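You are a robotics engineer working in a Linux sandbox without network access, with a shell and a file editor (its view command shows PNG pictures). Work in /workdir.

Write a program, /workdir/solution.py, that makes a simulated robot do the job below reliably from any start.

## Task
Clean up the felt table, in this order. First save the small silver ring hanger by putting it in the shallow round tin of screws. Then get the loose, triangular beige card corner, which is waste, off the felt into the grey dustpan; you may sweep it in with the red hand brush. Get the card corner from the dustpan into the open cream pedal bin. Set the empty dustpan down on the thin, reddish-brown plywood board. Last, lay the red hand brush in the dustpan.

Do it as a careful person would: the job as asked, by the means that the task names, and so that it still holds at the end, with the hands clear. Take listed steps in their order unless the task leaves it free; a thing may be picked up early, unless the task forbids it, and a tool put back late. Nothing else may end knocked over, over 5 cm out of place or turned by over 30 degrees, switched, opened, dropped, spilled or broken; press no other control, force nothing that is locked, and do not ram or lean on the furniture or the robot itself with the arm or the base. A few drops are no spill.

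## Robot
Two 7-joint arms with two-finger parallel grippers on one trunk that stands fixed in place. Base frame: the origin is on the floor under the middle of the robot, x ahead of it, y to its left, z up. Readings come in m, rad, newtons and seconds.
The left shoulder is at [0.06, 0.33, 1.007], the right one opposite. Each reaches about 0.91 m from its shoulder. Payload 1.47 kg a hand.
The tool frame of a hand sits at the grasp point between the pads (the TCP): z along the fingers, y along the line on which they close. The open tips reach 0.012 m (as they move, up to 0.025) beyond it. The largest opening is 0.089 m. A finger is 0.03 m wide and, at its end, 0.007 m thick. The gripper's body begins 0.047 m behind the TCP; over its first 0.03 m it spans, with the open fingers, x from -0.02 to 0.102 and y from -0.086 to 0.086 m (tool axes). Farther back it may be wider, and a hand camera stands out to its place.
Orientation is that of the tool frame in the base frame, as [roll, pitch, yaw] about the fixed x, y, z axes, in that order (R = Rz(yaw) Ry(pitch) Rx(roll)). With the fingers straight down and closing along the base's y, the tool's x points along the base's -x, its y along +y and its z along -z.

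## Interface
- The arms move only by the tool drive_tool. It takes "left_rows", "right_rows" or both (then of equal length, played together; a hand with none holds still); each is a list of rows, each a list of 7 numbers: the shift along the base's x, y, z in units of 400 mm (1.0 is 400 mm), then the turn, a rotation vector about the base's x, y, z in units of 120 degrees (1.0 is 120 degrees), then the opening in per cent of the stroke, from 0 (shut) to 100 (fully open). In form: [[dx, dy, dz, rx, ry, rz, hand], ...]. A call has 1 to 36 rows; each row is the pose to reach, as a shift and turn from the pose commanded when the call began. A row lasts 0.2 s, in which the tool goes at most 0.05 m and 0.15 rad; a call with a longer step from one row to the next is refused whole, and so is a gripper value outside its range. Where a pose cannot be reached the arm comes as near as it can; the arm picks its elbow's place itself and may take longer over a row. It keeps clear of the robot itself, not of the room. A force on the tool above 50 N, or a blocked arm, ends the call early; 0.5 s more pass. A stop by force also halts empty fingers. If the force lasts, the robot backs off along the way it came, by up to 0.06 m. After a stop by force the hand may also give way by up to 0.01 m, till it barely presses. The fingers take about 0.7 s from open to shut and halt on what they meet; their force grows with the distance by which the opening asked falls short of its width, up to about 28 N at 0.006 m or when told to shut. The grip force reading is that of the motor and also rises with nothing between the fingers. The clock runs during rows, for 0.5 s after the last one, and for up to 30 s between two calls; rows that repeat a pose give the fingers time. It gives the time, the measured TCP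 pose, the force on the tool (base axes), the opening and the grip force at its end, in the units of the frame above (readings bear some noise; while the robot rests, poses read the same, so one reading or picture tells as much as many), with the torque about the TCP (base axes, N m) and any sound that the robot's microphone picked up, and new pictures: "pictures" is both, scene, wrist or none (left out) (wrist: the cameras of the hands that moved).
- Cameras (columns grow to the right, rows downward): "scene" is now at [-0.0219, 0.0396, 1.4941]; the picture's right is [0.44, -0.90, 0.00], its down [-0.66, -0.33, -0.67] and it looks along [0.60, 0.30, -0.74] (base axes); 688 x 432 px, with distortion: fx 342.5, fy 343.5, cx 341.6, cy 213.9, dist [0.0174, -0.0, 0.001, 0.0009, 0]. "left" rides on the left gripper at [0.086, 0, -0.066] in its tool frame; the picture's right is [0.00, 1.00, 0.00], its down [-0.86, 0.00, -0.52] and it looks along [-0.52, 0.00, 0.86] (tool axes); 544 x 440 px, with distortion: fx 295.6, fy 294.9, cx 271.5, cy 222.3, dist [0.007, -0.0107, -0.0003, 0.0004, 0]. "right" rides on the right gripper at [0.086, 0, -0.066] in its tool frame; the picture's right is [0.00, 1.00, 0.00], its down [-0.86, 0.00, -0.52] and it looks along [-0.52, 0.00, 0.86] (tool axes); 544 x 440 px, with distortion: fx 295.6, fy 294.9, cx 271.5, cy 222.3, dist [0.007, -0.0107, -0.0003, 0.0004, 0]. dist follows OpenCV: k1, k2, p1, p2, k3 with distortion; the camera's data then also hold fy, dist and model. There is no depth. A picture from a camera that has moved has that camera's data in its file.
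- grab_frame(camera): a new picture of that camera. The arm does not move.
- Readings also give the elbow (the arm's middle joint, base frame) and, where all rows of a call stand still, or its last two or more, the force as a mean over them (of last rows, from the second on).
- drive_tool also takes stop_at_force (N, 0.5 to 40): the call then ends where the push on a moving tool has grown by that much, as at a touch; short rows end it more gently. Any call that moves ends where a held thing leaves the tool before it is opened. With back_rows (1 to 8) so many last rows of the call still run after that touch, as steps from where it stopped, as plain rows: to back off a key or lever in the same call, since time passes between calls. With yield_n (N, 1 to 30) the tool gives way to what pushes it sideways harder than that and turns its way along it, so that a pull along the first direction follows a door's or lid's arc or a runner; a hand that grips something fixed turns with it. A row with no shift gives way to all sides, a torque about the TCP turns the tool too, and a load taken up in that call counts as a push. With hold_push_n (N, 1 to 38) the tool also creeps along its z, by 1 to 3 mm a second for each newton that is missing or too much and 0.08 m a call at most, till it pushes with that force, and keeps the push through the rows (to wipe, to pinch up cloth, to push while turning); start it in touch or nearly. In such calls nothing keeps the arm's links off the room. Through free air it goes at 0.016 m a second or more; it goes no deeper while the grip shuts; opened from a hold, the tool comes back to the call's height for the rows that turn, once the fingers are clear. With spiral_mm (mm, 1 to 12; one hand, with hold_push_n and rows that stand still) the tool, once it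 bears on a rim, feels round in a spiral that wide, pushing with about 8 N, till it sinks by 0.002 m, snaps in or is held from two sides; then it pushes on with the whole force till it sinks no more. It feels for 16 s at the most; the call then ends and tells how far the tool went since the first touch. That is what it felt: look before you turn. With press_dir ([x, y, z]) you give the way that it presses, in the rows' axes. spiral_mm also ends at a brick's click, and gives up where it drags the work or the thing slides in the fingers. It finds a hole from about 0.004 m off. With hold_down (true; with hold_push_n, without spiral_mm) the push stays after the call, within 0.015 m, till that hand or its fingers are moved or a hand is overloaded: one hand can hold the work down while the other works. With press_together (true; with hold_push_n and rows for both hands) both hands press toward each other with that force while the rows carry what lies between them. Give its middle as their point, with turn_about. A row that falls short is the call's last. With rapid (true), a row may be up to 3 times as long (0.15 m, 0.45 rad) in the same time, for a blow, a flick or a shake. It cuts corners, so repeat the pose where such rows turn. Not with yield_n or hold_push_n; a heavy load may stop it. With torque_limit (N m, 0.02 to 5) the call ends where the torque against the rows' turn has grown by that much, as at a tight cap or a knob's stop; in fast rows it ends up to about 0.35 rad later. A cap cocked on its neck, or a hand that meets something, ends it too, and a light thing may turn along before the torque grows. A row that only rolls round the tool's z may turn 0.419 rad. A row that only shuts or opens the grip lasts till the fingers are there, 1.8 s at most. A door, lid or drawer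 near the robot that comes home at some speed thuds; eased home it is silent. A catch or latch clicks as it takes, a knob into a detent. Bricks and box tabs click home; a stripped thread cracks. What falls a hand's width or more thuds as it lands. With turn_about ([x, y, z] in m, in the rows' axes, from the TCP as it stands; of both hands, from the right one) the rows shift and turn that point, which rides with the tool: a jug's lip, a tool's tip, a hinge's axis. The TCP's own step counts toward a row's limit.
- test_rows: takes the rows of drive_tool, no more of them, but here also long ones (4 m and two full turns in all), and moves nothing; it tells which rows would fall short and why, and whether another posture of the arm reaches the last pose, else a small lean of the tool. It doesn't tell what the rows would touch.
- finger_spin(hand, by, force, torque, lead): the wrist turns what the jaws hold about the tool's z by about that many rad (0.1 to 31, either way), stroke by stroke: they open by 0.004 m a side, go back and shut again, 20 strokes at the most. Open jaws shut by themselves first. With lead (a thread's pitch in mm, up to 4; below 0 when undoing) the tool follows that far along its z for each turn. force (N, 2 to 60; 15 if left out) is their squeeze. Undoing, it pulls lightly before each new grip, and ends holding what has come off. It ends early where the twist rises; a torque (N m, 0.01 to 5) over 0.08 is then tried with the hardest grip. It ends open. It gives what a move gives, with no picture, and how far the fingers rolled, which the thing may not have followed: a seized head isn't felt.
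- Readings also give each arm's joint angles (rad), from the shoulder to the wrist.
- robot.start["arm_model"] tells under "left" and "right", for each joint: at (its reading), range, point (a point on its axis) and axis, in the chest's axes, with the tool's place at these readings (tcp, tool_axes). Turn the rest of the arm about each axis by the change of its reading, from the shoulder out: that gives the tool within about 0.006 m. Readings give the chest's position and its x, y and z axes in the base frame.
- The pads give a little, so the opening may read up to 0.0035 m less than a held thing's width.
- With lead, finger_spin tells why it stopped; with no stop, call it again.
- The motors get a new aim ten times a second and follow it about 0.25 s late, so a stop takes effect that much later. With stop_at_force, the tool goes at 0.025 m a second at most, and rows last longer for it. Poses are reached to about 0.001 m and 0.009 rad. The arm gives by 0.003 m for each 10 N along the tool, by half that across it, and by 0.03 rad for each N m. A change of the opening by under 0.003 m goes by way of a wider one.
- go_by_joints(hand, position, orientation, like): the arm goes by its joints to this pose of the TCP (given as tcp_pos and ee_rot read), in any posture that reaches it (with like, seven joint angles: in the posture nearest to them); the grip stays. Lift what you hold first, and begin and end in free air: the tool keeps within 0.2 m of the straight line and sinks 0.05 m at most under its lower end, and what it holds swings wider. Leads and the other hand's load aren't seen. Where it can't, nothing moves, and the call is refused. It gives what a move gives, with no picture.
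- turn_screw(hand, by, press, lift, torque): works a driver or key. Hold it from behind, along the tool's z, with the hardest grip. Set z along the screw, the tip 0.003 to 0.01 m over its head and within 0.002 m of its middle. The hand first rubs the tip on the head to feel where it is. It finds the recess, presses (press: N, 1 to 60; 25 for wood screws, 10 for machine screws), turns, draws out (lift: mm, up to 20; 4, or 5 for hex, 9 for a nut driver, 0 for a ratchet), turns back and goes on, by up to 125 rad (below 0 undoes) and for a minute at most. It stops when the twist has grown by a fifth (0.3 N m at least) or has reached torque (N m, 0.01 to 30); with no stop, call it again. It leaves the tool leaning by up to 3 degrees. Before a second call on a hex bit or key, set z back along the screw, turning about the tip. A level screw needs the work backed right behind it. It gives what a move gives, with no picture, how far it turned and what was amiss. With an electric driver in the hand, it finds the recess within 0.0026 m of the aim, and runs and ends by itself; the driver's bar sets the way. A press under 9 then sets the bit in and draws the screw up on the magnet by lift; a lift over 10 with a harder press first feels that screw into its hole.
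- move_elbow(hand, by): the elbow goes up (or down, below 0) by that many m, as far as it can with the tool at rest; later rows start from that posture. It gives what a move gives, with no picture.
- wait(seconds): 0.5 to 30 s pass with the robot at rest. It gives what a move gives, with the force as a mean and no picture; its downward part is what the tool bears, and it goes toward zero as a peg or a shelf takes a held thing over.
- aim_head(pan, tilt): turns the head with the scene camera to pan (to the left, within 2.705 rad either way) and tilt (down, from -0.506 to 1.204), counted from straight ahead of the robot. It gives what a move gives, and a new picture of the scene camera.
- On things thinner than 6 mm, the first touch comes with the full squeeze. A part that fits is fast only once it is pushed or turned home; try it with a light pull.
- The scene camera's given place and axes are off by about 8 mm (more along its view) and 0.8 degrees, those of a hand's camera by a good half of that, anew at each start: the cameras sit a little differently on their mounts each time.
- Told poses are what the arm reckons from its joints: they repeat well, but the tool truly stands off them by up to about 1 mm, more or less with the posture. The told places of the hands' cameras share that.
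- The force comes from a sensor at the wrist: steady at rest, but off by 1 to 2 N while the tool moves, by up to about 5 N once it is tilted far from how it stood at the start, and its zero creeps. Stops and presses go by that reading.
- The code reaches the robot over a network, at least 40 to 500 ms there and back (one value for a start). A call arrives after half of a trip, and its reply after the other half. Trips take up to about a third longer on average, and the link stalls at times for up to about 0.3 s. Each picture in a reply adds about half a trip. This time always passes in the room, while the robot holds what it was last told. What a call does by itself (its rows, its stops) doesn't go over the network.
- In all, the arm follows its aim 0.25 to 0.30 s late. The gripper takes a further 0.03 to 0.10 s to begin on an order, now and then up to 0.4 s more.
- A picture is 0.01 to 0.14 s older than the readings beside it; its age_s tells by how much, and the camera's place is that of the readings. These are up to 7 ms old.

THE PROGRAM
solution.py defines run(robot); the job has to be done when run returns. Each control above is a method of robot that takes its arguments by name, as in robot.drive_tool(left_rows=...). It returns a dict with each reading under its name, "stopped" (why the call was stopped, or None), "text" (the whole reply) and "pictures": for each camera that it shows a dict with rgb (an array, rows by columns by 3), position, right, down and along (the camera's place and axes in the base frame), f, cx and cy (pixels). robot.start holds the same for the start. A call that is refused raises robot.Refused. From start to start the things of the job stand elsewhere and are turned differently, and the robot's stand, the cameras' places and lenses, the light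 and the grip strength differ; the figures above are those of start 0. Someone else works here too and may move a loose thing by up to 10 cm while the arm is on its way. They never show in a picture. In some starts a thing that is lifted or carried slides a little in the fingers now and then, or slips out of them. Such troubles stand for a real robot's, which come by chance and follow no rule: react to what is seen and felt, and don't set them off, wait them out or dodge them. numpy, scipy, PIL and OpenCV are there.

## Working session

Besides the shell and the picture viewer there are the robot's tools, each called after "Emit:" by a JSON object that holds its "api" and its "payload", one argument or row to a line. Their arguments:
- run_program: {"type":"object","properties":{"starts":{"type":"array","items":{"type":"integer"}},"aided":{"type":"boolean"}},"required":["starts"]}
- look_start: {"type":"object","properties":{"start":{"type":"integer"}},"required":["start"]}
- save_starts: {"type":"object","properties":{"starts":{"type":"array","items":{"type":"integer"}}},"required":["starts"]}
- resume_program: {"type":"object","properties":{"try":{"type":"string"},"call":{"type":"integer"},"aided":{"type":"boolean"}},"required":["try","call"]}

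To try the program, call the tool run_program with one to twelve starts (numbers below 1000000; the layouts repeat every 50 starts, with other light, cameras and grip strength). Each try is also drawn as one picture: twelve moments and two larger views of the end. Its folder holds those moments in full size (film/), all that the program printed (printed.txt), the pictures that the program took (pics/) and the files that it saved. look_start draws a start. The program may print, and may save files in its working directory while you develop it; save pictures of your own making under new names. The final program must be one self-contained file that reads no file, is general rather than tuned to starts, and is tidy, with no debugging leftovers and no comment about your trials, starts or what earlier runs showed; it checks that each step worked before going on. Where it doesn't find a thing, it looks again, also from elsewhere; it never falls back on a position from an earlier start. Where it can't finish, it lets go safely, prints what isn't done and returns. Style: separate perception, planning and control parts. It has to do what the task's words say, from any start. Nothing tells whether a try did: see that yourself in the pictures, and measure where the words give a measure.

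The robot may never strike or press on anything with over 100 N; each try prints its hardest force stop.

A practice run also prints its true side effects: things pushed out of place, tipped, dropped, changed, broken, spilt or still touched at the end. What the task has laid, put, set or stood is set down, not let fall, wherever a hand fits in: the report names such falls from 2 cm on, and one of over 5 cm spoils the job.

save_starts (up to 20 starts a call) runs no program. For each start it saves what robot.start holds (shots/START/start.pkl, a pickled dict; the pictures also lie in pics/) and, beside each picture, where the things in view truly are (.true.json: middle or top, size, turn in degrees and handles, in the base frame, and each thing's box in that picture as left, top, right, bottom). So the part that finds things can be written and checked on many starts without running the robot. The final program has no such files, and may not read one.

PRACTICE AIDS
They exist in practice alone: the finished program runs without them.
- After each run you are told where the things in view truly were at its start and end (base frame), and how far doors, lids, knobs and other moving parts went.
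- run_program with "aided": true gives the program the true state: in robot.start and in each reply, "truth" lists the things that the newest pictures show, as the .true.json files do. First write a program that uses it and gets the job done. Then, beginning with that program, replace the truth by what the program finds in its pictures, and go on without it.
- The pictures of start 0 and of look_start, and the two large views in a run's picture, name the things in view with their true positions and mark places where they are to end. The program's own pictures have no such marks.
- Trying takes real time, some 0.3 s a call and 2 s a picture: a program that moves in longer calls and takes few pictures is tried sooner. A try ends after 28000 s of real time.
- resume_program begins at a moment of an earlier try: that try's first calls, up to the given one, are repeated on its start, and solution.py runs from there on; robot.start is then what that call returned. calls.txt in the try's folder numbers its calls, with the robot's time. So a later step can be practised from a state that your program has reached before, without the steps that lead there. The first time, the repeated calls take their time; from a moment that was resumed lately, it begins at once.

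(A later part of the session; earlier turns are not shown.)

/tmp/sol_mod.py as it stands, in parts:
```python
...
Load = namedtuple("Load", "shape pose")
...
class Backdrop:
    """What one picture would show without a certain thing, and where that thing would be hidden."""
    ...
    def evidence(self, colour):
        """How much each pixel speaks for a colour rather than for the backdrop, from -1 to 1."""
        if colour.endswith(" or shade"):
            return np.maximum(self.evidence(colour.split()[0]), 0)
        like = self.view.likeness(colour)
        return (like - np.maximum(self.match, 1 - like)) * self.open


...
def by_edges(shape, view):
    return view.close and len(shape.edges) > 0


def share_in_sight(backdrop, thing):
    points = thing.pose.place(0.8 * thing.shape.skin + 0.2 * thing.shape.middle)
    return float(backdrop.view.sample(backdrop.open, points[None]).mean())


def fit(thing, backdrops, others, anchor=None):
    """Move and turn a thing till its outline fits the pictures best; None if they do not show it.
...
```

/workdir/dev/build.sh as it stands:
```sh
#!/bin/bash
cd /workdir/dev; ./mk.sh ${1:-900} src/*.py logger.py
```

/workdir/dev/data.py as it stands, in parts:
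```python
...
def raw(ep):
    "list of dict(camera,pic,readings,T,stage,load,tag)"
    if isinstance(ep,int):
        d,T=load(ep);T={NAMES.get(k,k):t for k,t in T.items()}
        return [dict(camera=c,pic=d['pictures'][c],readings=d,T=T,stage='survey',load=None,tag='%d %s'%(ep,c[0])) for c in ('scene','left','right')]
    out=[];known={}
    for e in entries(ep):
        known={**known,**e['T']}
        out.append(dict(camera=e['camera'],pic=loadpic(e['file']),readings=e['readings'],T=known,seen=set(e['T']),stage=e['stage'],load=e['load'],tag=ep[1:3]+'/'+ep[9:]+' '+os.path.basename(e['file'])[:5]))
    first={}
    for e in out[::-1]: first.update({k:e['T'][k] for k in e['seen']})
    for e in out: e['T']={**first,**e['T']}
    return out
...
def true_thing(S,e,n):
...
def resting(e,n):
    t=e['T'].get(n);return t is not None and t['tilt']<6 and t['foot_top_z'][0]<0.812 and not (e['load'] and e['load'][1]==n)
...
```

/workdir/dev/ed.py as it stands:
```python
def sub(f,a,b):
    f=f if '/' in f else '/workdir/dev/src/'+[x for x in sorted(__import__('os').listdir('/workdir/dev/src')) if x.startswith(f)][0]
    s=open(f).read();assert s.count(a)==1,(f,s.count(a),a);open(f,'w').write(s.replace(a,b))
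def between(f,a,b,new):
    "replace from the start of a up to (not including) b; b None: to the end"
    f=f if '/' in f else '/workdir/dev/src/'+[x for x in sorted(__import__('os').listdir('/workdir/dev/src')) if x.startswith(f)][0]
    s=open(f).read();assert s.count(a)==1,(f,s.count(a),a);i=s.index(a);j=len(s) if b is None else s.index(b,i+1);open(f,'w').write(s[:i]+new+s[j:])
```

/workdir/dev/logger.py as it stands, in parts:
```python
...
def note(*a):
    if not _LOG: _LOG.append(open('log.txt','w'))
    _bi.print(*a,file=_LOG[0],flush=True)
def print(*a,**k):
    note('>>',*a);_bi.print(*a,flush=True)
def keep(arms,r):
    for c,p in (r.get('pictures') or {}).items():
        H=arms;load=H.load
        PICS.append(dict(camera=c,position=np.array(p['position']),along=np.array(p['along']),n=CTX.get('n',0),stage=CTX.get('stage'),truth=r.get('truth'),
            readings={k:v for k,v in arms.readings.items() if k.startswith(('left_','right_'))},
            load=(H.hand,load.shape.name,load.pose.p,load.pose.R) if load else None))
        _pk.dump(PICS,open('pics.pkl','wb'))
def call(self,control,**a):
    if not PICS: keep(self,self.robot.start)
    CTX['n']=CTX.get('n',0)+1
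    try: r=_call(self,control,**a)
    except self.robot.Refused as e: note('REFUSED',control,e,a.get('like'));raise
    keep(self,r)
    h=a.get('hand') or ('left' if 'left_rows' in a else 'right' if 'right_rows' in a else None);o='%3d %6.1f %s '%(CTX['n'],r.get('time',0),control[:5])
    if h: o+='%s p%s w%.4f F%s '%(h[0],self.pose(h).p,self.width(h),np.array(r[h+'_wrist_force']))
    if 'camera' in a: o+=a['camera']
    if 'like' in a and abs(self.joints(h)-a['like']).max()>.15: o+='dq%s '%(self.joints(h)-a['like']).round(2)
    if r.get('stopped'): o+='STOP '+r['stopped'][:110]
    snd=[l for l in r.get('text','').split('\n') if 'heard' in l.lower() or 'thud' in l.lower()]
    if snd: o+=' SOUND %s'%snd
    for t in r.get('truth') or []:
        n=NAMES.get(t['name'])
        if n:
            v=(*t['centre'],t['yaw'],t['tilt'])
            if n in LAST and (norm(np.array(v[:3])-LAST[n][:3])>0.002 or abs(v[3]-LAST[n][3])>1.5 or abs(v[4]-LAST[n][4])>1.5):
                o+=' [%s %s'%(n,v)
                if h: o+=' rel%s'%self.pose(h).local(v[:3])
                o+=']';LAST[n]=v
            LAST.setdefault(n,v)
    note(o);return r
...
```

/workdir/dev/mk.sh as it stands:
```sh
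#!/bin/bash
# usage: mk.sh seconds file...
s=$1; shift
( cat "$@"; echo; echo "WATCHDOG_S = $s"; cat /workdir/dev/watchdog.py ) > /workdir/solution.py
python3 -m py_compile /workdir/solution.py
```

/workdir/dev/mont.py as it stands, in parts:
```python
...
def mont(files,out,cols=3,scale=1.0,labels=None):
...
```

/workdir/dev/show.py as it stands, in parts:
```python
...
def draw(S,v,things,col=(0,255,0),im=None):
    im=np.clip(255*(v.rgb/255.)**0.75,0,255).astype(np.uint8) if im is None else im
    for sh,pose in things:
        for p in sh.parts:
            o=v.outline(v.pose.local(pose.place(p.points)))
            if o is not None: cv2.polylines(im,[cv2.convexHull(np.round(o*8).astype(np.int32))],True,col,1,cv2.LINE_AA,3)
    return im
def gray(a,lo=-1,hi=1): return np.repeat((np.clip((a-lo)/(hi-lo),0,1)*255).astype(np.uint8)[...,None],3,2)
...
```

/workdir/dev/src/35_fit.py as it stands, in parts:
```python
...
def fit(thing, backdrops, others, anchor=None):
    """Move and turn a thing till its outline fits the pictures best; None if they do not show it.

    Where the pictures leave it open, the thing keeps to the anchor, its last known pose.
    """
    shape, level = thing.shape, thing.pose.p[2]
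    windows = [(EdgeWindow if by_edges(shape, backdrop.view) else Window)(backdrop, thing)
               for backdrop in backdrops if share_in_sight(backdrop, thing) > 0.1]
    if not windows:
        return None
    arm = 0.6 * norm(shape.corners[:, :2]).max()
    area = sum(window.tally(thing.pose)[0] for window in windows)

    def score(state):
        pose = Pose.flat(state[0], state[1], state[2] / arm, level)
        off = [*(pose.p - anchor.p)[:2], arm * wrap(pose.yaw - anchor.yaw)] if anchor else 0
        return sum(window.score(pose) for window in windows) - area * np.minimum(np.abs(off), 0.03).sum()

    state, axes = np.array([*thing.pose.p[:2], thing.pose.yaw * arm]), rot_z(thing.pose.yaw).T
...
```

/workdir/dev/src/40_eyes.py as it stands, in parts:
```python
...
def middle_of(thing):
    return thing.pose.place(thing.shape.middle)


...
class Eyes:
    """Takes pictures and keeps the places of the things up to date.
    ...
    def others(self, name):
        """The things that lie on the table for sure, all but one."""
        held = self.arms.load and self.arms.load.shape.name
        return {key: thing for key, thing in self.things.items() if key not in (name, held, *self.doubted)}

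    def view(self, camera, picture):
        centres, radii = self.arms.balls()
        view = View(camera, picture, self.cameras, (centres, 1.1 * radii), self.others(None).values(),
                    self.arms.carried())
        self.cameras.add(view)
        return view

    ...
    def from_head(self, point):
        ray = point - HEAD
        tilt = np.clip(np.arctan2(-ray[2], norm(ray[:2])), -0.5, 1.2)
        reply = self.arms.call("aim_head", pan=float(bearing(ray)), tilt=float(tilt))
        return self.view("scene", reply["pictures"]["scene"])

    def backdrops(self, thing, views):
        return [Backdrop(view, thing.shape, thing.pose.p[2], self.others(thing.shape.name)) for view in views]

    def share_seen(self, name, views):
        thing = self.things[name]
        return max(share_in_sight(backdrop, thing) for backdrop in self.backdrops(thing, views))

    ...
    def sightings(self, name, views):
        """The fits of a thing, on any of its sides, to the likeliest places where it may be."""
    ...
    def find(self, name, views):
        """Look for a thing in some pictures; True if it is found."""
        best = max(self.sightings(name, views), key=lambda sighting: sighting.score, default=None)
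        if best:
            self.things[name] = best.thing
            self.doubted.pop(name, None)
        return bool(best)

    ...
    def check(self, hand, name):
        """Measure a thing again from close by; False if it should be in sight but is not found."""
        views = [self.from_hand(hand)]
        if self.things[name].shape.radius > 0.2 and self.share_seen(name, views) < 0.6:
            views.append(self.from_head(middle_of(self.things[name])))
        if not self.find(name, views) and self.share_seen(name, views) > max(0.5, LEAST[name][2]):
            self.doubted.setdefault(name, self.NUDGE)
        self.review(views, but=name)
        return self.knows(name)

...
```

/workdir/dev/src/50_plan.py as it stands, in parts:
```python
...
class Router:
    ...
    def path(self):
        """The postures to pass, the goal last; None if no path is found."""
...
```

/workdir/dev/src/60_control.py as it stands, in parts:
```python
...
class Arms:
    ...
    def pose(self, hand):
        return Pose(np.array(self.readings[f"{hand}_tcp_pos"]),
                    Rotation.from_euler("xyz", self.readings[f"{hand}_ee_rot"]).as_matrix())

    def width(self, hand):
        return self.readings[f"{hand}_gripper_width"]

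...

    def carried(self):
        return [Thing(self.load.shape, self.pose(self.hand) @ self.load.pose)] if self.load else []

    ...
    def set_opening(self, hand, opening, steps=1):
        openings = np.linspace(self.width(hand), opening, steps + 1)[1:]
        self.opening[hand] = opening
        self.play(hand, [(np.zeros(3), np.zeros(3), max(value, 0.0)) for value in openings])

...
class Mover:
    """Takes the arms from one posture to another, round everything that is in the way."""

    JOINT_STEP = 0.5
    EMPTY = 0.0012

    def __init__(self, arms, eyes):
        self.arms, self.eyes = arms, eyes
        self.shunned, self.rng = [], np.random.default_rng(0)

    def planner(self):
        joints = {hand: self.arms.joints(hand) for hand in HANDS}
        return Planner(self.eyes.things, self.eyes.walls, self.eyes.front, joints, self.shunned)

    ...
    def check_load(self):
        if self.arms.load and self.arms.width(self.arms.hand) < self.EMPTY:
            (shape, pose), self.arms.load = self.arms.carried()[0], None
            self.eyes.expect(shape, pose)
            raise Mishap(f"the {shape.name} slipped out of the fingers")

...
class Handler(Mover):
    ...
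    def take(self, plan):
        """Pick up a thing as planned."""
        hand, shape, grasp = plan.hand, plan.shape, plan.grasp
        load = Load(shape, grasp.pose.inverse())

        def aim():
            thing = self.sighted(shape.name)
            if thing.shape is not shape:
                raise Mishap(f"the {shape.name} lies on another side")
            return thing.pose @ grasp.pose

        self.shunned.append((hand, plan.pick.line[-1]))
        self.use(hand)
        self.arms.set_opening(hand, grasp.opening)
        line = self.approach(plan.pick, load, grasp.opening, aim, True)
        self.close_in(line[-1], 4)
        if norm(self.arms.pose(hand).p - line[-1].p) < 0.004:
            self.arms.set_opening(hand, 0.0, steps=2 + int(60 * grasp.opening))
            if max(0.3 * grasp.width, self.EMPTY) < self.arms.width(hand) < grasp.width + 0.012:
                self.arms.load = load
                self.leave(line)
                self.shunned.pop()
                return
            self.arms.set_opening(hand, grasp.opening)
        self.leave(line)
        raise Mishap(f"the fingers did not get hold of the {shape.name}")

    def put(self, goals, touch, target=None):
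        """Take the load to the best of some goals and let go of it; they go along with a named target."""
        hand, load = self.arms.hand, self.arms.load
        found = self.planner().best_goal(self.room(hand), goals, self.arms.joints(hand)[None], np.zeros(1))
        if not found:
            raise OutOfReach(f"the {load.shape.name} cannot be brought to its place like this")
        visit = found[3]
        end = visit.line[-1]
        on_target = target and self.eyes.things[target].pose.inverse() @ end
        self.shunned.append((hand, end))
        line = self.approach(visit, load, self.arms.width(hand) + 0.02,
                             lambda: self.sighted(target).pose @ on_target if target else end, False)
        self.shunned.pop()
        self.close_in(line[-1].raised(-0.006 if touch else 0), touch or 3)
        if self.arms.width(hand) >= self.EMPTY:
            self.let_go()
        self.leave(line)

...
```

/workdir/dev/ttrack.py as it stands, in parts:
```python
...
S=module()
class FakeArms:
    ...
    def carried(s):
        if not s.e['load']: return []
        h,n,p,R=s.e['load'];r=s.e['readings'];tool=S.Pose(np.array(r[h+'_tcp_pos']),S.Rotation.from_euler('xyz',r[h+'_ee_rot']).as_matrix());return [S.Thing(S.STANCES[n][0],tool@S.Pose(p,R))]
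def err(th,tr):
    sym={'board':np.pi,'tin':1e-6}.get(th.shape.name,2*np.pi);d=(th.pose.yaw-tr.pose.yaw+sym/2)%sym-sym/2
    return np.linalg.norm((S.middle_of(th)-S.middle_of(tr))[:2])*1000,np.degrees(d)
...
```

View /workdir/view/a.png

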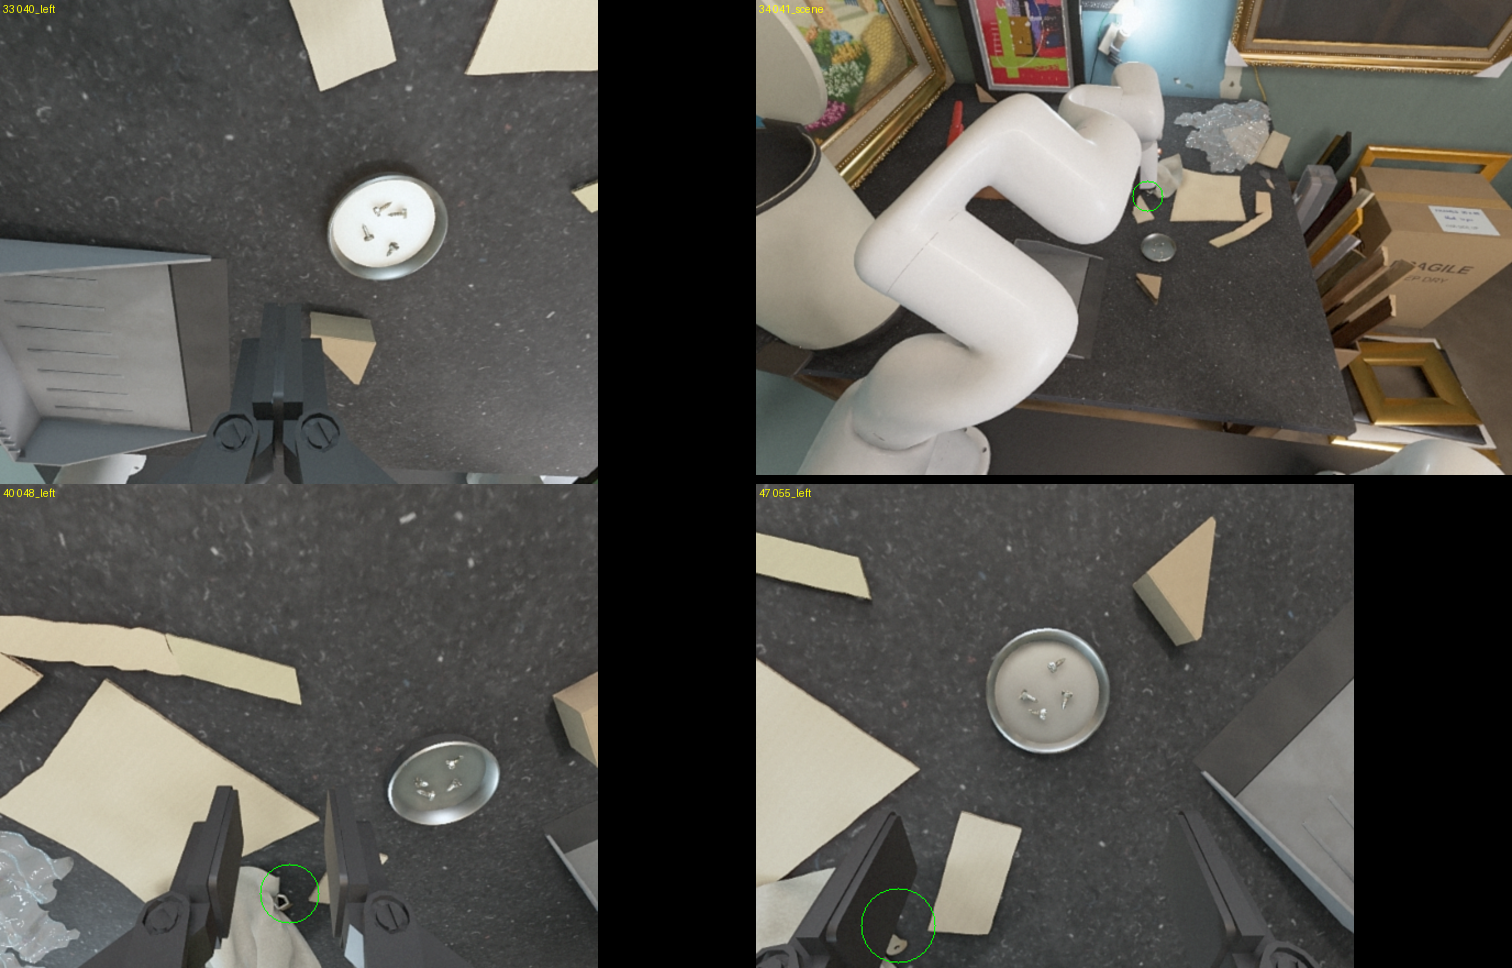

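```bash
cd /workdir; sed -n 96,400p runs/017_start3/log.txt | grep -v "go_by.*\] $" | cut -c1-200 | sed -n 38,140p
```

```text
===== put card bin
  route 3 0.03 [0.066 0.049] 0.3s
 86  124.5 go_by l p[0.347 0.292 1.043] w0.0408 F[-0.2 -0.4  0.1]  [card (0.329, 0.298, 1.036, 126.0, 14) rel[ 0.004 -0.017  0.011]]
 87  125.8 go_by l p[0.283 0.318 1.161] w0.0408 F[ 0.  -0.6  0. ]  [card (0.262, 0.319, 1.158, 136.0, 29) rel[ 0.004 -0.017  0.012]]
 88  127.1 go_by l p[0.329 0.437 1.194] w0.0408 F[ 0.1 -0.5 -0.1]  [card (0.311, 0.433, 1.184, 156.0, 9) rel[ 0.004 -0.017  0.011]]
 89  128.3 go_by l p[0.306 0.579 1.251] w0.0408 F[0.2 0.3 0.1]  [card (0.292, 0.573, 1.235, 171.0, 8) rel[ 0.003 -0.018  0.013]]
 90  129.5 go_by l p[0.305 0.613 1.249] w0.0408 F[-0.3  0.   0.4]  [card (0.295, 0.599, 1.234, -161.0, 2) rel[ 0.004 -0.018  0.013]]
 91  130.7 go_by l p[0.305 0.65  1.241] w0.0408 F[ 0.1  0.  -0.4]  [card (0.301, 0.631, 1.227, -135.0, 3) rel[ 0.004 -0.019  0.014]]
 92    0.0 grab_ left
  find bin 1/0
 93  132.6 drive l p[0.3   0.649 1.168] w0.0408 F[-0.1 -0.1  0.1]  [card (0.296, 0.63, 1.154, -135.0, 3) rel[ 0.004 -0.019  0.014]]
 94    0.0 grab_ left
  find bin 1/0
 95  135.2 drive l p[0.301 0.649 1.127] w0.0408 F[ 0.3 -0.1 -0.1]  [card (0.297, 0.631, 1.113, -135.0, 3) rel[ 0.004 -0.018  0.014]]
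 96  137.1 drive l p[0.301 0.649 1.127] w0.0604 F[ 0.1 -0.2  0.1]  SOUND ['heard: thud'] [card (0.292, 0.641, 0.837, -145.0, 0) rel[ 0.008 -0.008  0.29 ]]
 97  138.9 drive l p[0.302 0.648 1.241] w0.0604 F[ 0.3 -0.1 -0.1] 
===== look card None
 98    0.0 grab_ left
  find card NO
  in bin 2360
stowed card
  transfer left c0.6 g0.0 x0.03 lean 15 roll 0 0.6s
===== take dustpan None
 99  141.4 drive l p[0.302 0.648 1.241] w0.0304 F[ 0.   0.1 -0.1] 
  route 3 0.03 [0.08  0.074] 0.4s
106    0.0 grab_ left
  find dustpan 2/-0
107  150.9 drive l p[0.492 0.256 0.874] w0.0304 F[-0.1  0.1  0.3] 
108    0.0 grab_ left
109  152.2 aim_h 
  find dustpan 3/-0
110  154.9 drive l p[0.493 0.256 0.834] w0.0304 F[-0.1 -0.2  0.3] 
111  156.7 drive l p[0.493 0.256 0.833] w0.0028 F[-0.7  0.   0.3]  [dustpan (0.372, 0.288, 0.832, -90.0, 0) rel[ 0.03  -0.121  0.01 ]]
112  158.6 drive l p[0.494 0.256 0.95 ] w0.0032 F[-0.2  0.1 -2.4]  [dustpan (0.373, 0.288, 0.946, -90.0, 1) rel[ 0.03  -0.121  0.011]]
===== put dustpan board
113  160.0 go_by l p[0.568 0.247 0.96 ] w0.0032 F[ 0.   0.5 -2.6]  [dustpan (0.468, 0.322, 0.954, -112.0, 6) rel[ 0.03  -0.121  0.012]]
114  161.3 go_by l p[0.64  0.249 0.964] w0.0028 F[ 0.1  0.  -2.5]  [dustpan (0.577, 0.356, 0.952, -135.0, 8) rel[ 0.03  -0.12   0.011]]
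115  162.7 go_by l p[0.707 0.26  0.961] w0.0032 F[ 0.1  0.2 -2.2]  [dustpan (0.689, 0.382, 0.948, -157.0, 7) rel[ 0.03  -0.12   0.011]]
116  164.1 go_by l p[0.767 0.273 0.953] w0.0032 F[ 0.1 -0.3 -2.7]  [dustpan (0.799, 0.394, 0.949, -180.0, 1) rel[ 0.031 -0.121  0.012]]
117    0.0 grab_ left
118  165.6 aim_h 
  find board 72/90
119  166.7 drive l p[0.767 0.274 0.953] w0.0032 F[ 0.2  0.  -2.5] 
>> Trying again: something has moved.
===== put dustpan board
  route 2 0.03 [0.061 0.032] 0.1s
120  168.2 go_by l p[0.75  0.328 0.959] w0.0028 F[ 0.1 -0.3 -2.5]  [dustpan (0.815, 0.435, 0.955, 163.0, 4) rel[ 0.03  -0.121  0.011]]
121  169.6 go_by l p[0.734 0.369 0.979] w0.0032 F[ 0.2  0.  -2.2]  [dustpan (0.83, 0.449, 0.973, 145.0, 4) rel[ 0.03  -0.121  0.012]]
122  171.0 go_by l p[0.713 0.406 0.955] w0.0032 F[ 0.3 -0.6 -2.5]  [dustpan (0.828, 0.455, 0.942, 128.0, 7) rel[ 0.031 -0.121  0.012]]
123  172.3 go_by l p[0.696 0.43  0.947] w0.0032 F[ 0.  -0.4 -2.6]  [dustpan (0.821, 0.441, 0.934, 110.0, 5) rel[ 0.031 -0.121  0.011]]
124  173.6 go_by l p[0.686 0.441 0.953] w0.0032 F[ 0.5 -0.3 -2.7]  [dustpan (0.807, 0.407, 0.949, 90.0, 1) rel[ 0.031 -0.121  0.011]]
125    0.0 grab_ left
126  175.0 aim_h 
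  find board 72/90
127  176.8 drive l p[0.686 0.44  0.879] w0.0032 F[ 0.  -0.4 -2.4]  [dustpan (0.807, 0.407, 0.876, 90.0, 1) rel[ 0.031 -0.121  0.011]]
128    0.0 grab_ left
129  178.1 aim_h 
  find board 4/0
130  180.0 drive l p[0.686 0.441 0.953] w0.0028 F[ 0.3 -0.4 -2.7]  [dustpan (0.807, 0.408, 0.949, 90.0, 1) rel[ 0.03  -0.121  0.012]]
>> Trying again: something has moved.
===== put dustpan board
131  181.4 go_by l p[0.721 0.412 0.951] w0.0032 F[ 0.2 -0.2 -2.5]  [dustpan (0.845, 0.428, 0.942, 112.0, 5) rel[ 0.031 -0.121  0.012]]
132  182.8 go_by l p[0.754 0.375 0.951] w0.0032 F[ 0.3 -0.2 -2.4]  [dustpan (0.862, 0.439, 0.946, 135.0, 6) rel[ 0.031 -0.121  0.011]]
133  184.2 go_by l p[0.784 0.331 0.952] w0.0032 F[ 0.8  0.2 -2.8]  [dustpan (0.859, 0.432, 0.95, 158.0, 4) rel[ 0.03  -0.121  0.012]]
134  185.6 go_by l p[0.809 0.28  0.953] w0.0032 F[ 0.3 -0.2 -2.3]  [dustpan (0.842, 0.401, 0.95, 180.0, 1) rel[ 0.031 -0.121  0.011]]
135    0.0 grab_ left
136  187.0 aim_h 
  find board 2/1
137  188.7 drive l p[0.81  0.282 0.878] w0.0032 F[ 0.5 -0.3 -2.1]  [dustpan (0.84, 0.404, 0.875, -179.0, 1) rel[ 0.03  -0.121  0.012]]
138    0.0 grab_ left
139  190.0 aim_h 
  find board NO
140  193.1 drive l p[0.81  0.282 0.838] w0.0028 F[ 0.4 -0.2 -1.4] STOP stopped in row 3 (left hand): the force on the tool changed by as much as was asked; the commanded pose now li [dustpan (0.841, 0
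141  194.5 drive l p[0.809 0.282 0.838] w0.0180 F[ 0.6 -0.1  0.2] 
142  196.5 drive l p[0.809 0.283 0.954] w0.0180 F[ 0.5 -0.1  0.5] 
===== look dustpan None
143    0.0 grab_ left
  find dustpan 3/-1
  transfer left c1.2 g0.3 x0.04 lean 45 roll 0 0.2s
===== take brush None
144  198.2 drive l p[0.809 0.282 0.953] w0.0608 F[ 0.4 -0.2  0. ] 
148    0.0 grab_ left
  find brush 2/0
149  204.0 drive l p[0.863 0.638 0.901] w0.0608 F[0.3 0.3 0.4] 
150    0.0 grab_ left
  find brush 3/-0
151  206.8 drive l p[0.861 0.638 0.86 ] w0.0608 F[0.4 0.5 0.6] 
152  209.1 drive l p[0.861 0.639 0.86 ] w0.0360 F[0.2 0.6 0.4] 
153  211.0 drive l p[0.86  0.639 0.975] w0.0348 F[ 0.6  0.6 -0.1]  SOUND ['heard: thud'] [brush (0.919, 0.662, 0.841, -161.0, 21) rel[-0.05  -0.004  0.14 ]]
===== put brush dustpan
154  212.1 go_by l p[0.859 0.63  0.978] w0.0000 F[0.5 0.5 2.3] dq[-0.11  0.06  0.   -0.15 -0.07 -0.2   0.31] STOP stopped (left hand): the held thing left the tool; the commanded pose is now the measu
>> Trying again: the brush slipped out of the fingers.
===== look brush None
155    0.0 grab_ left
  find brush 7/0
  transfer left c1.1 g0.4 x0.04 lean 45 roll 0 0.1s
===== take brush None
156  214.2 drive l p[0.858 0.632 0.975] w0.0612 F[0.5 0.2 0.4] 
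158    0.0 grab_ left
  find brush 6/-0
159  217.3 drive l p[0.86  0.641 0.901] w0.0612 F[0.2 0.2 0.4] 
160    0.0 grab_ left
  find brush 7/-0
```

```bash
cd /workdir/dev; cat > tshow.py <<'E'
"replay a logged run through Eyes and draw some pictures: tshow.py RUN NAME COLOUR log-numbers... (green truth, red fit from truth, blue find)"
import sys
RUN,NAME,COL,*NUMS=sys.argv[1:];sys.argv=sys.argv[:1]
from ttrack import *; from show import draw,gray; from mont import mont
es=raw(RUN);A=FakeArms();E=S.Eyes(A);ims=[];lab=[]
for k,e in enumerate(es):
    A.e=e;c=A.carried();A.load=S.Load(c[0].shape,None) if c else None
    if e['stage']!='survey': E.things={n:true_thing(S,e,n) for n in S.STANCES if resting(e,n) or n==NAME}
    v=E.view(e['camera'],e['pic'])
    if str(e['n']) in NUMS:
        t=true_thing(S,e,NAME);B=S.Backdrop(v,t.shape,t.pose.p[2],E.others(NAME));s=S.fit(t,[B],E.others(NAME),t.pose)
        im=draw(S,v,E.things.values())
        if s: im=draw(S,v,[s.thing],(255,0,0),im)
        print(e['n'],s and np.round([*err(s.thing,t),*s[1:]],2).tolist(),[np.round([*err(s.thing,t),*s[1:]],2).tolist() for s in E.sightings(NAME,[v])])
        if E.find(NAME,[v]): im=draw(S,v,[E.things[NAME]],(0,128,255),im)
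        im[~v.free]//=2;ims+=[im,gray(B.evidence(COL))];lab+=[str(e['n']),'']
mont(ims,'/workdir/view/a.png',2 if len(ims)<7 else 4,1 if len(ims)<7 else .65,lab)
E
python3 - <<'E'
from ed import *
sub('/workdir/dev/data.py',"load=e['load'],tag","load=e['load'],n=e['n'],tag")
E
OMP_NUM_THREADS=1 timeout 200 python3 tshow.py 017_start3 board wood 118 126 139
```

```text
118 [4.8, 0.0, 2117.14, 0.97, 0.89, 0.36] [[4.87, 0.88, 2113.13, 0.97, 0.9, 0.36], [70.9, -89.71, 1803.82, 0.98, 0.89, 0.36], [4.8, 0.0, 2117.14, 0.97, 0.89, 0.36]]
126 [3.35, 0.59, 3596.7, 0.99, 0.89, 0.55] [[2.87, 0.59, 3593.56, 0.99, 0.89, 0.55], [72.39, -88.85, 2979.5, 0.99, 0.76, 0.52], [3.35, 0.59, 3596.7, 0.99, 0.89, 0.55]]
139 None []
```

View /workdir/view/a.png

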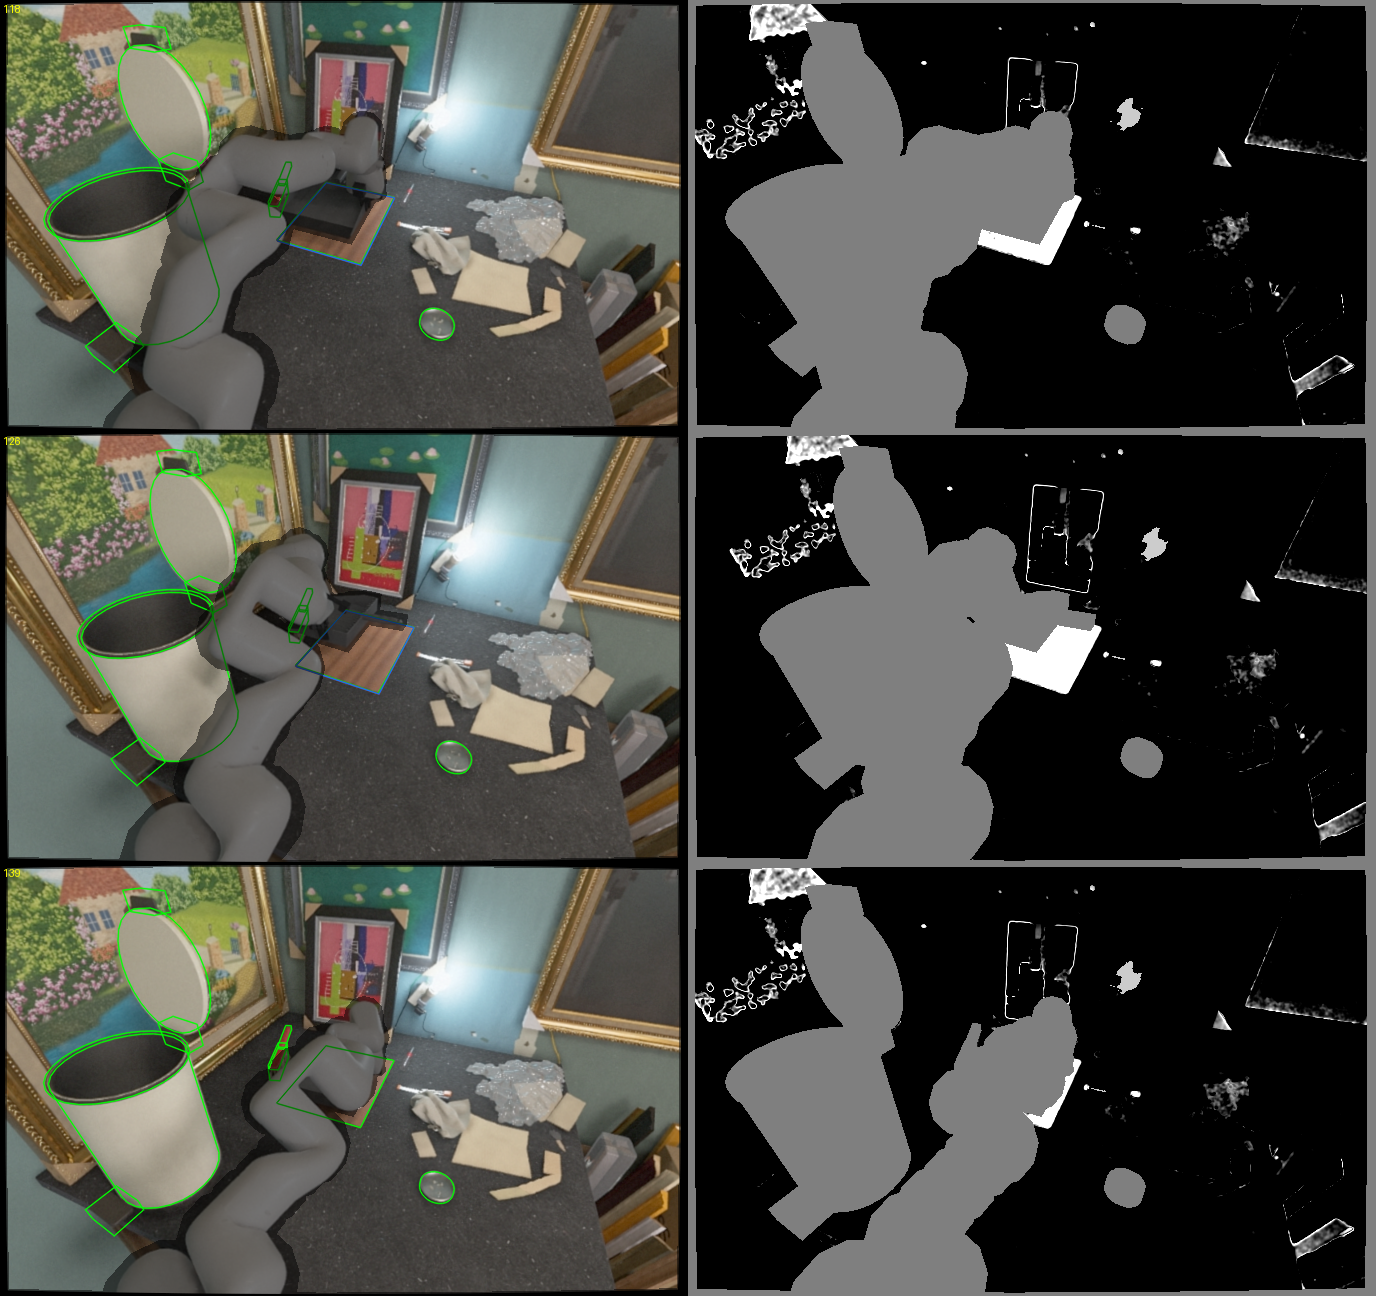

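```bash
cd /workdir/dev; cat > /tmp/t.py <<'E'
import sys;sys.path.insert(0,'/workdir/dev');sys.argv=sys.argv[:1]
from ttrack import *; from show import draw,gray; from mont import mont
es=raw('017_start3');A=FakeArms();E=S.Eyes(A);V={};ims=[]
for k,e in enumerate(es):
    A.e=e;c=A.carried();A.load=S.Load(c[0].shape,None) if c else None
    if e['stage']!='survey': E.things={n:true_thing(S,e,n) for n in S.STANCES if resting(e,n)}
    V[e['n']]=v=E.view(e['camera'],e['pic'])
    if e['n'] in (118,126):
        t=E.things['board'];vs=[V[e['n']-1],v];B=E.backdrops(t,vs);print([S.share_in_sight(b,t) for b in B],S.fit(t,B,{},t.pose)[1:],[np.round([*err(s.thing,t),*s[1:]],2).tolist() for s in E.sightings('board',vs)])
        im=draw(S,vs[0],[t]);im[~vs[0].free]//=2;ims+=[im,gray(B[0].evidence('wood'))]
mont(ims,'/workdir/view/a.png',4,.7,['']*4)
E
OMP_NUM_THREADS=1 timeout 200 python3 /tmp/t.py; grep -h "rel\[" ../runs/013_start*/log.txt | head -0; for r in ../runs/01[3-7]*; do awk -v r=$r '/grab_|aim_h|go_by|drive/ && /w0.0[3-9]/ && /\[(dustpan|tin|board|bin) /{print r, substr($0,1,200)}' $r/log.txt | head -2; done | cut -c1-250 | head
```

```text
[0.09090909361839294, 0.3636363744735718] (np.float64(2117.1412306145685), np.float64(0.9745137301649854), np.float64(0.8935551574530799), 0.3636363744735718) [[4.87, 0.88, 2113.13, 0.97, 0.9, 0.36], [72.4, 86.02, 14913.71, 0.97, 0.93, 0.33], [4.8, 0.0, 2117.14, 0.97, 0.89, 0.36]]
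[0.0, 0.5160984992980957] (np.float64(3596.699939096768), np.float64(0.9887260703583269), np.float64(0.8890482474662162), 0.5543915629386902) [[2.87, 0.59, 3593.56, 0.99, 0.89, 0.55], [68.99, -89.71, 16194.43, 0.96, 0.96, 0.52], [3.35, 0.59, 3596.7, 0.99, 0.89, 0.55]]
../runs/013_start22  10   14.4 go_by l p[0.466 0.165 0.919] w0.0316 F[0.3 0.3 0.4]  [dustpan (0.317, 0.166, 0.832, -90.0, 0) rel[-0.077  0.072  0.137]]
../runs/013_start22  11   15.8 go_by l p[0.499 0.28  0.942] w0.0316 F[ 0.  -0.1 -0.1]  [dustpan (0.286, 0.154, 0.832, -91.0, 0) rel[-0.212  0.126  0.11 ]]
```

View /workdir/view/a.png

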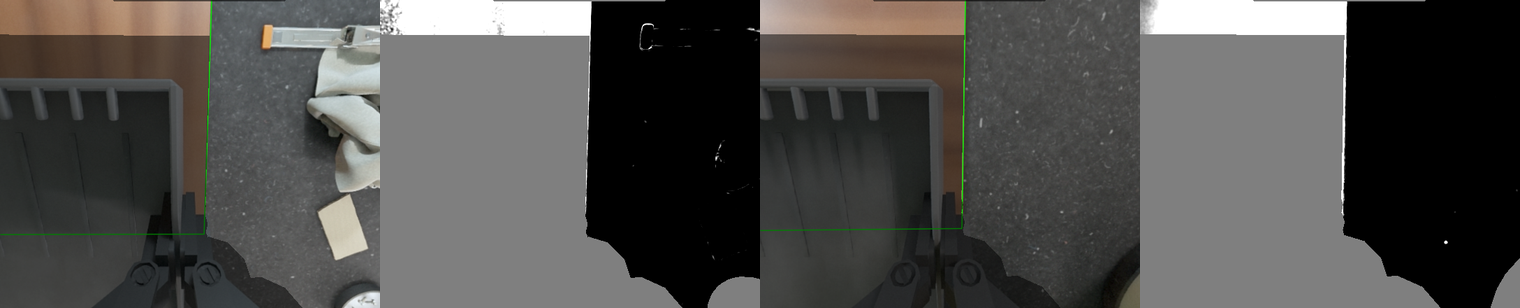

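```bash
cd /workdir/dev; python3 - <<'E'
from ed import *
sub('35','''    shape, level = thing.shape, thing.pose.p[2]
    windows = [(EdgeWindow if by_edges(shape, backdrop.view) else Window)(backdrop, thing)
               for backdrop in backdrops if share_in_sight(backdrop, thing) > 0.1]
    if not windows:
        return None
''','''    shape, level = thing.shape, thing.pose.p[2]
    if max(share_in_sight(backdrop, thing) for backdrop in backdrops) < 0.1:
        return None
    windows = [(EdgeWindow if by_edges(shape, backdrop.view) else Window)(backdrop, thing) for backdrop in backdrops]
''')
sub('40','''        if self.things[name].shape.radius > 0.2 and self.share_seen(name, views) < 0.6:
            views.append(self.from_head(middle_of(self.things[name])))
''','''        if self.things[name].shape.radius > 0.2 and self.share_seen(name, views) < 0.3:
            views = [self.from_head(middle_of(self.things[name]))]
''')
sub('60','''                self.arms.load = load
''','''                if shape.radius < 0.06:
                    self.arms.set_opening(hand, self.arms.width(hand) - 0.001, steps=2)
                self.arms.load = load
''')
sub('60','''        if self.arms.load and self.arms.width(self.arms.hand) < self.EMPTY:
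''','''        if self.arms.load and not self.arms.grips():
''')
sub('60','''        if self.arms.width(hand) >= self.EMPTY:
''','''        if self.arms.grips():
''')
sub('60','''max(0.3 * grasp.width, self.EMPTY) < self.arms.width(hand) < grasp.width + 0.012''','''self.arms.grips() and 0.3 * grasp.width < self.arms.width(hand) < grasp.width + 0.012''')
sub('60','''    JOINT_STEP = 0.5
    EMPTY = 0.0012
''','''    JOINT_STEP = 0.5
''')
sub('60','''    def carried(self):''','''    def grips(self):
        """Whether the working hand has anything between its fingers."""
        return self.width(self.hand) > 0.0012 and self.readings[f"{self.hand}_gripper_force"] > 2.0

    def carried(self):''')
sub('/workdir/dev/logger.py',"w%.4f F%s '%(h[0],self.pose(h).p,self.width(h),","w%.4f g%.0f F%s '%(h[0],self.pose(h).p,self.width(h),r[h+'_gripper_force'],")
sub('/workdir/dev/logger.py',"    keep(self,r)\n","    keep(self,r);dump(control,a,r)\n")
sub('/workdir/dev/logger.py',"    if not PICS: keep(self,self.robot.start)\n","    if not PICS: keep(self,self.robot.start);dump('start',{},self.robot.start)\n")
sub('/workdir/dev/logger.py',"note('REFUSED',control,e,a.get('like'));raise","note('REFUSED',control,e,a.get('like'));dump(control,a,None);raise")
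sub('/workdir/dev/logger.py',"def keep(arms,r):","""def dump(control,a,r):
    r=r and {k:({c:{x:y for x,y in p.items() if x!='rgb'} for c,p in (v or {}).items()} if k=='pictures' else v) for k,v in r.items()}
    with open('replies.pkl','ab') as f: _pk.dump((control,a,r),f)
def keep(arms,r):""")
E
./build.sh 900; grep -n "place\b" -c src/*.py | head -1
```

```text
src/00_head.py:2
```

Emit:
{"api": "run_program", "payload": {
  "starts": [3,2],
  "aided": true
}}

```text
start 3: the program ran to its end; ended at 367 s after 259 calls; force stops 0; side effects: none; picture: runs/018_start3/film.png
truly, at the start (base frame, m): picture hanger middle [0.489, 0.38, 0.807], turned 0.0 degrees; screw tin middle [0.533, 0.0, 0.807], turned 172.0 degrees; card corner middle [0.412, 0.019, 0.813], turned 85.0 degrees; dustpan middle [0.37, 0.288, 0.832], turned -90.0 degrees; pedal bin middle [0.325, 0.646, 0.972], turned -97.0 degrees; plywood backing board middle [0.857, 0.391, 0.802], turned 0.0 degrees; hand brush middle [0.901, 0.652, 0.839], turned -162.0 degrees
truly, at the end (base frame, m): picture hanger middle [0.536, -0.001, 0.805], turned 4.0 degrees; screw tin middle [0.533, 0.0, 0.807], turned 172.0 degrees; card corner middle [0.317, 0.37, 0.813], turned -176.0 degrees; dustpan middle [0.371, 0.287, 0.832], turned -90.0 degrees; pedal bin middle [0.325, 0.646, 0.972], turned -97.0 degrees; plywood backing board middle [0.857, 0.391, 0.802], turned 0.0 degrees; hand brush middle [0.901, 0.652, 0.839], turned -162.0 degrees; pedal bin lid middle [0.472, 0.627, 1.274], turned to 94.0 degrees (shut 0.0, open 94.0); pedal middle [0.176, 0.665, 0.839], turned to -0.0 degrees (shut 0.0, open 6.0)
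truly, parts that move: pedal bin lid turns from 0 (shut) to 94 (open) degrees: 94 at the start, 94 to 94 on the way, 94 at the end; pedal turns from 0 (shut) to 6 (open) degrees: -0 at the start, -0 to -0 on the way, -0 at the end; stapler base turns from 170 (shut) to 0 (open) degrees: 0.2 at the start, 0.2 to 0.2 on the way, 0.2 at the end; stapler handle turns from 0 (shut) to 8 (open) degrees: -0 at the start, -0 to -0 on the way, -0 at the end
Trying again: the way down is not free.
Trying again: the hanger slipped out of the fingers.
Trying again: the hanger slipped out of the fingers.
Trying again: something has moved.
Trying again: something has moved.
Trying again: the way down is not free.
Trying again: the hanger slipped out of the fingers.
Trying again: the hanger slipped out of the fingers.
Trying again: the hanger slipped out of the fingers.
Trying again: the card slipped out of the fingers.
Trying again: the card slipped out of the fingers.
Trying again: the card slipped out of the fingers.
Trying again: the card slipped out of the fingers.
relay card direct 12.0 None 0s
Trying again: no hand can take the card to the dustpan.
relay card direct 12.0 None 0s
Trying again: no hand can take the card to the dustpan.
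relay card direct 12.0 None 0s
Trying again: no hand can take the card to the dustpan.
relay card direct 12.0 None 0s
Trying again: no hand can take the card to the dustpan.
Stopping: too much has gone wrong.
Not done: get the card corner into the dustpan.
Not done: get the card corner from the dustpan into the bin.
Not done: set the dustpan down on the board.
Not done: lay the brush in the dustpan.

start 2: the program ran to its end; ended at 489 s after 346 calls; force stops 0; side effects: none; picture: runs/018_start2/film.png
truly, at the start (base frame, m): picture hanger middle [0.489, 0.28, 0.807], turned 0.0 degrees; screw tin middle [0.471, -0.146, 0.807], turned 110.0 degrees; card corner middle [0.402, -0.036, 0.813], turned -11.0 degrees; dustpan middle [0.37, 0.187, 0.832], turned -90.0 degrees; pedal bin middle [0.34, 0.51, 0.972], turned 0.0 degrees; plywood backing board middle [0.744, 0.359, 0.802], turned 106.0 degrees; hand brush middle [0.807, 0.664, 0.839], turned -167.0 degrees; pedal bin lid middle [0.34, 0.658, 1.274], turned to 94.0 degrees (shut 0.0, open 94.0)
truly, at the end (base frame, m): picture hanger middle [0.468, -0.144, 0.813], turned -122.0 degrees; screw tin middle [0.471, -0.146, 0.807], turned 110.0 degrees; dustpan middle [0.742, 0.357, 0.836], turned 106.0 degrees; pedal bin middle [0.34, 0.51, 0.972], turned 0.0 degrees; plywood backing board middle [0.744, 0.359, 0.802], turned 106.0 degrees; hand brush middle [0.772, 0.398, 0.846], turned 166.0 degrees
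truly, parts that move: pedal bin lid turns from 0 (shut) to 94 (open) degrees: 94 at the start, 94 to 94 on the way, 94 at the end; pedal turns from 0 (shut) to 6 (open) degrees: -0 at the start, -0 to -0 on the way, -0 at the end; stapler base turns from 170 (shut) to 0 (open) degrees: 0.1 at the start, 0.1 to 0.1 on the way, 0.1 at the end; stapler handle turns from 0 (shut) to 8 (open) degrees: -0 at the start, -0 to -0 on the way, -0 at the end
Trying again: the way down is not free.
Trying again: the card slipped out of the fingers.
Trying again: the card slipped out of the fingers.
Trying again: the card slipped out of the fingers.
Trying again: the card slipped out of the fingers.
Trying again: the card slipped out of the fingers.
Trying again: the card slipped out of the fingers.
Trying again: the card slipped out of the fingers.
Trying again: the card slipped out of the fingers.
Trying again: the card slipped out of the fingers.
relay card direct 12.0 None 0s
Trying again: no hand can take the card to the dustpan.
The table is cleaned up.
```

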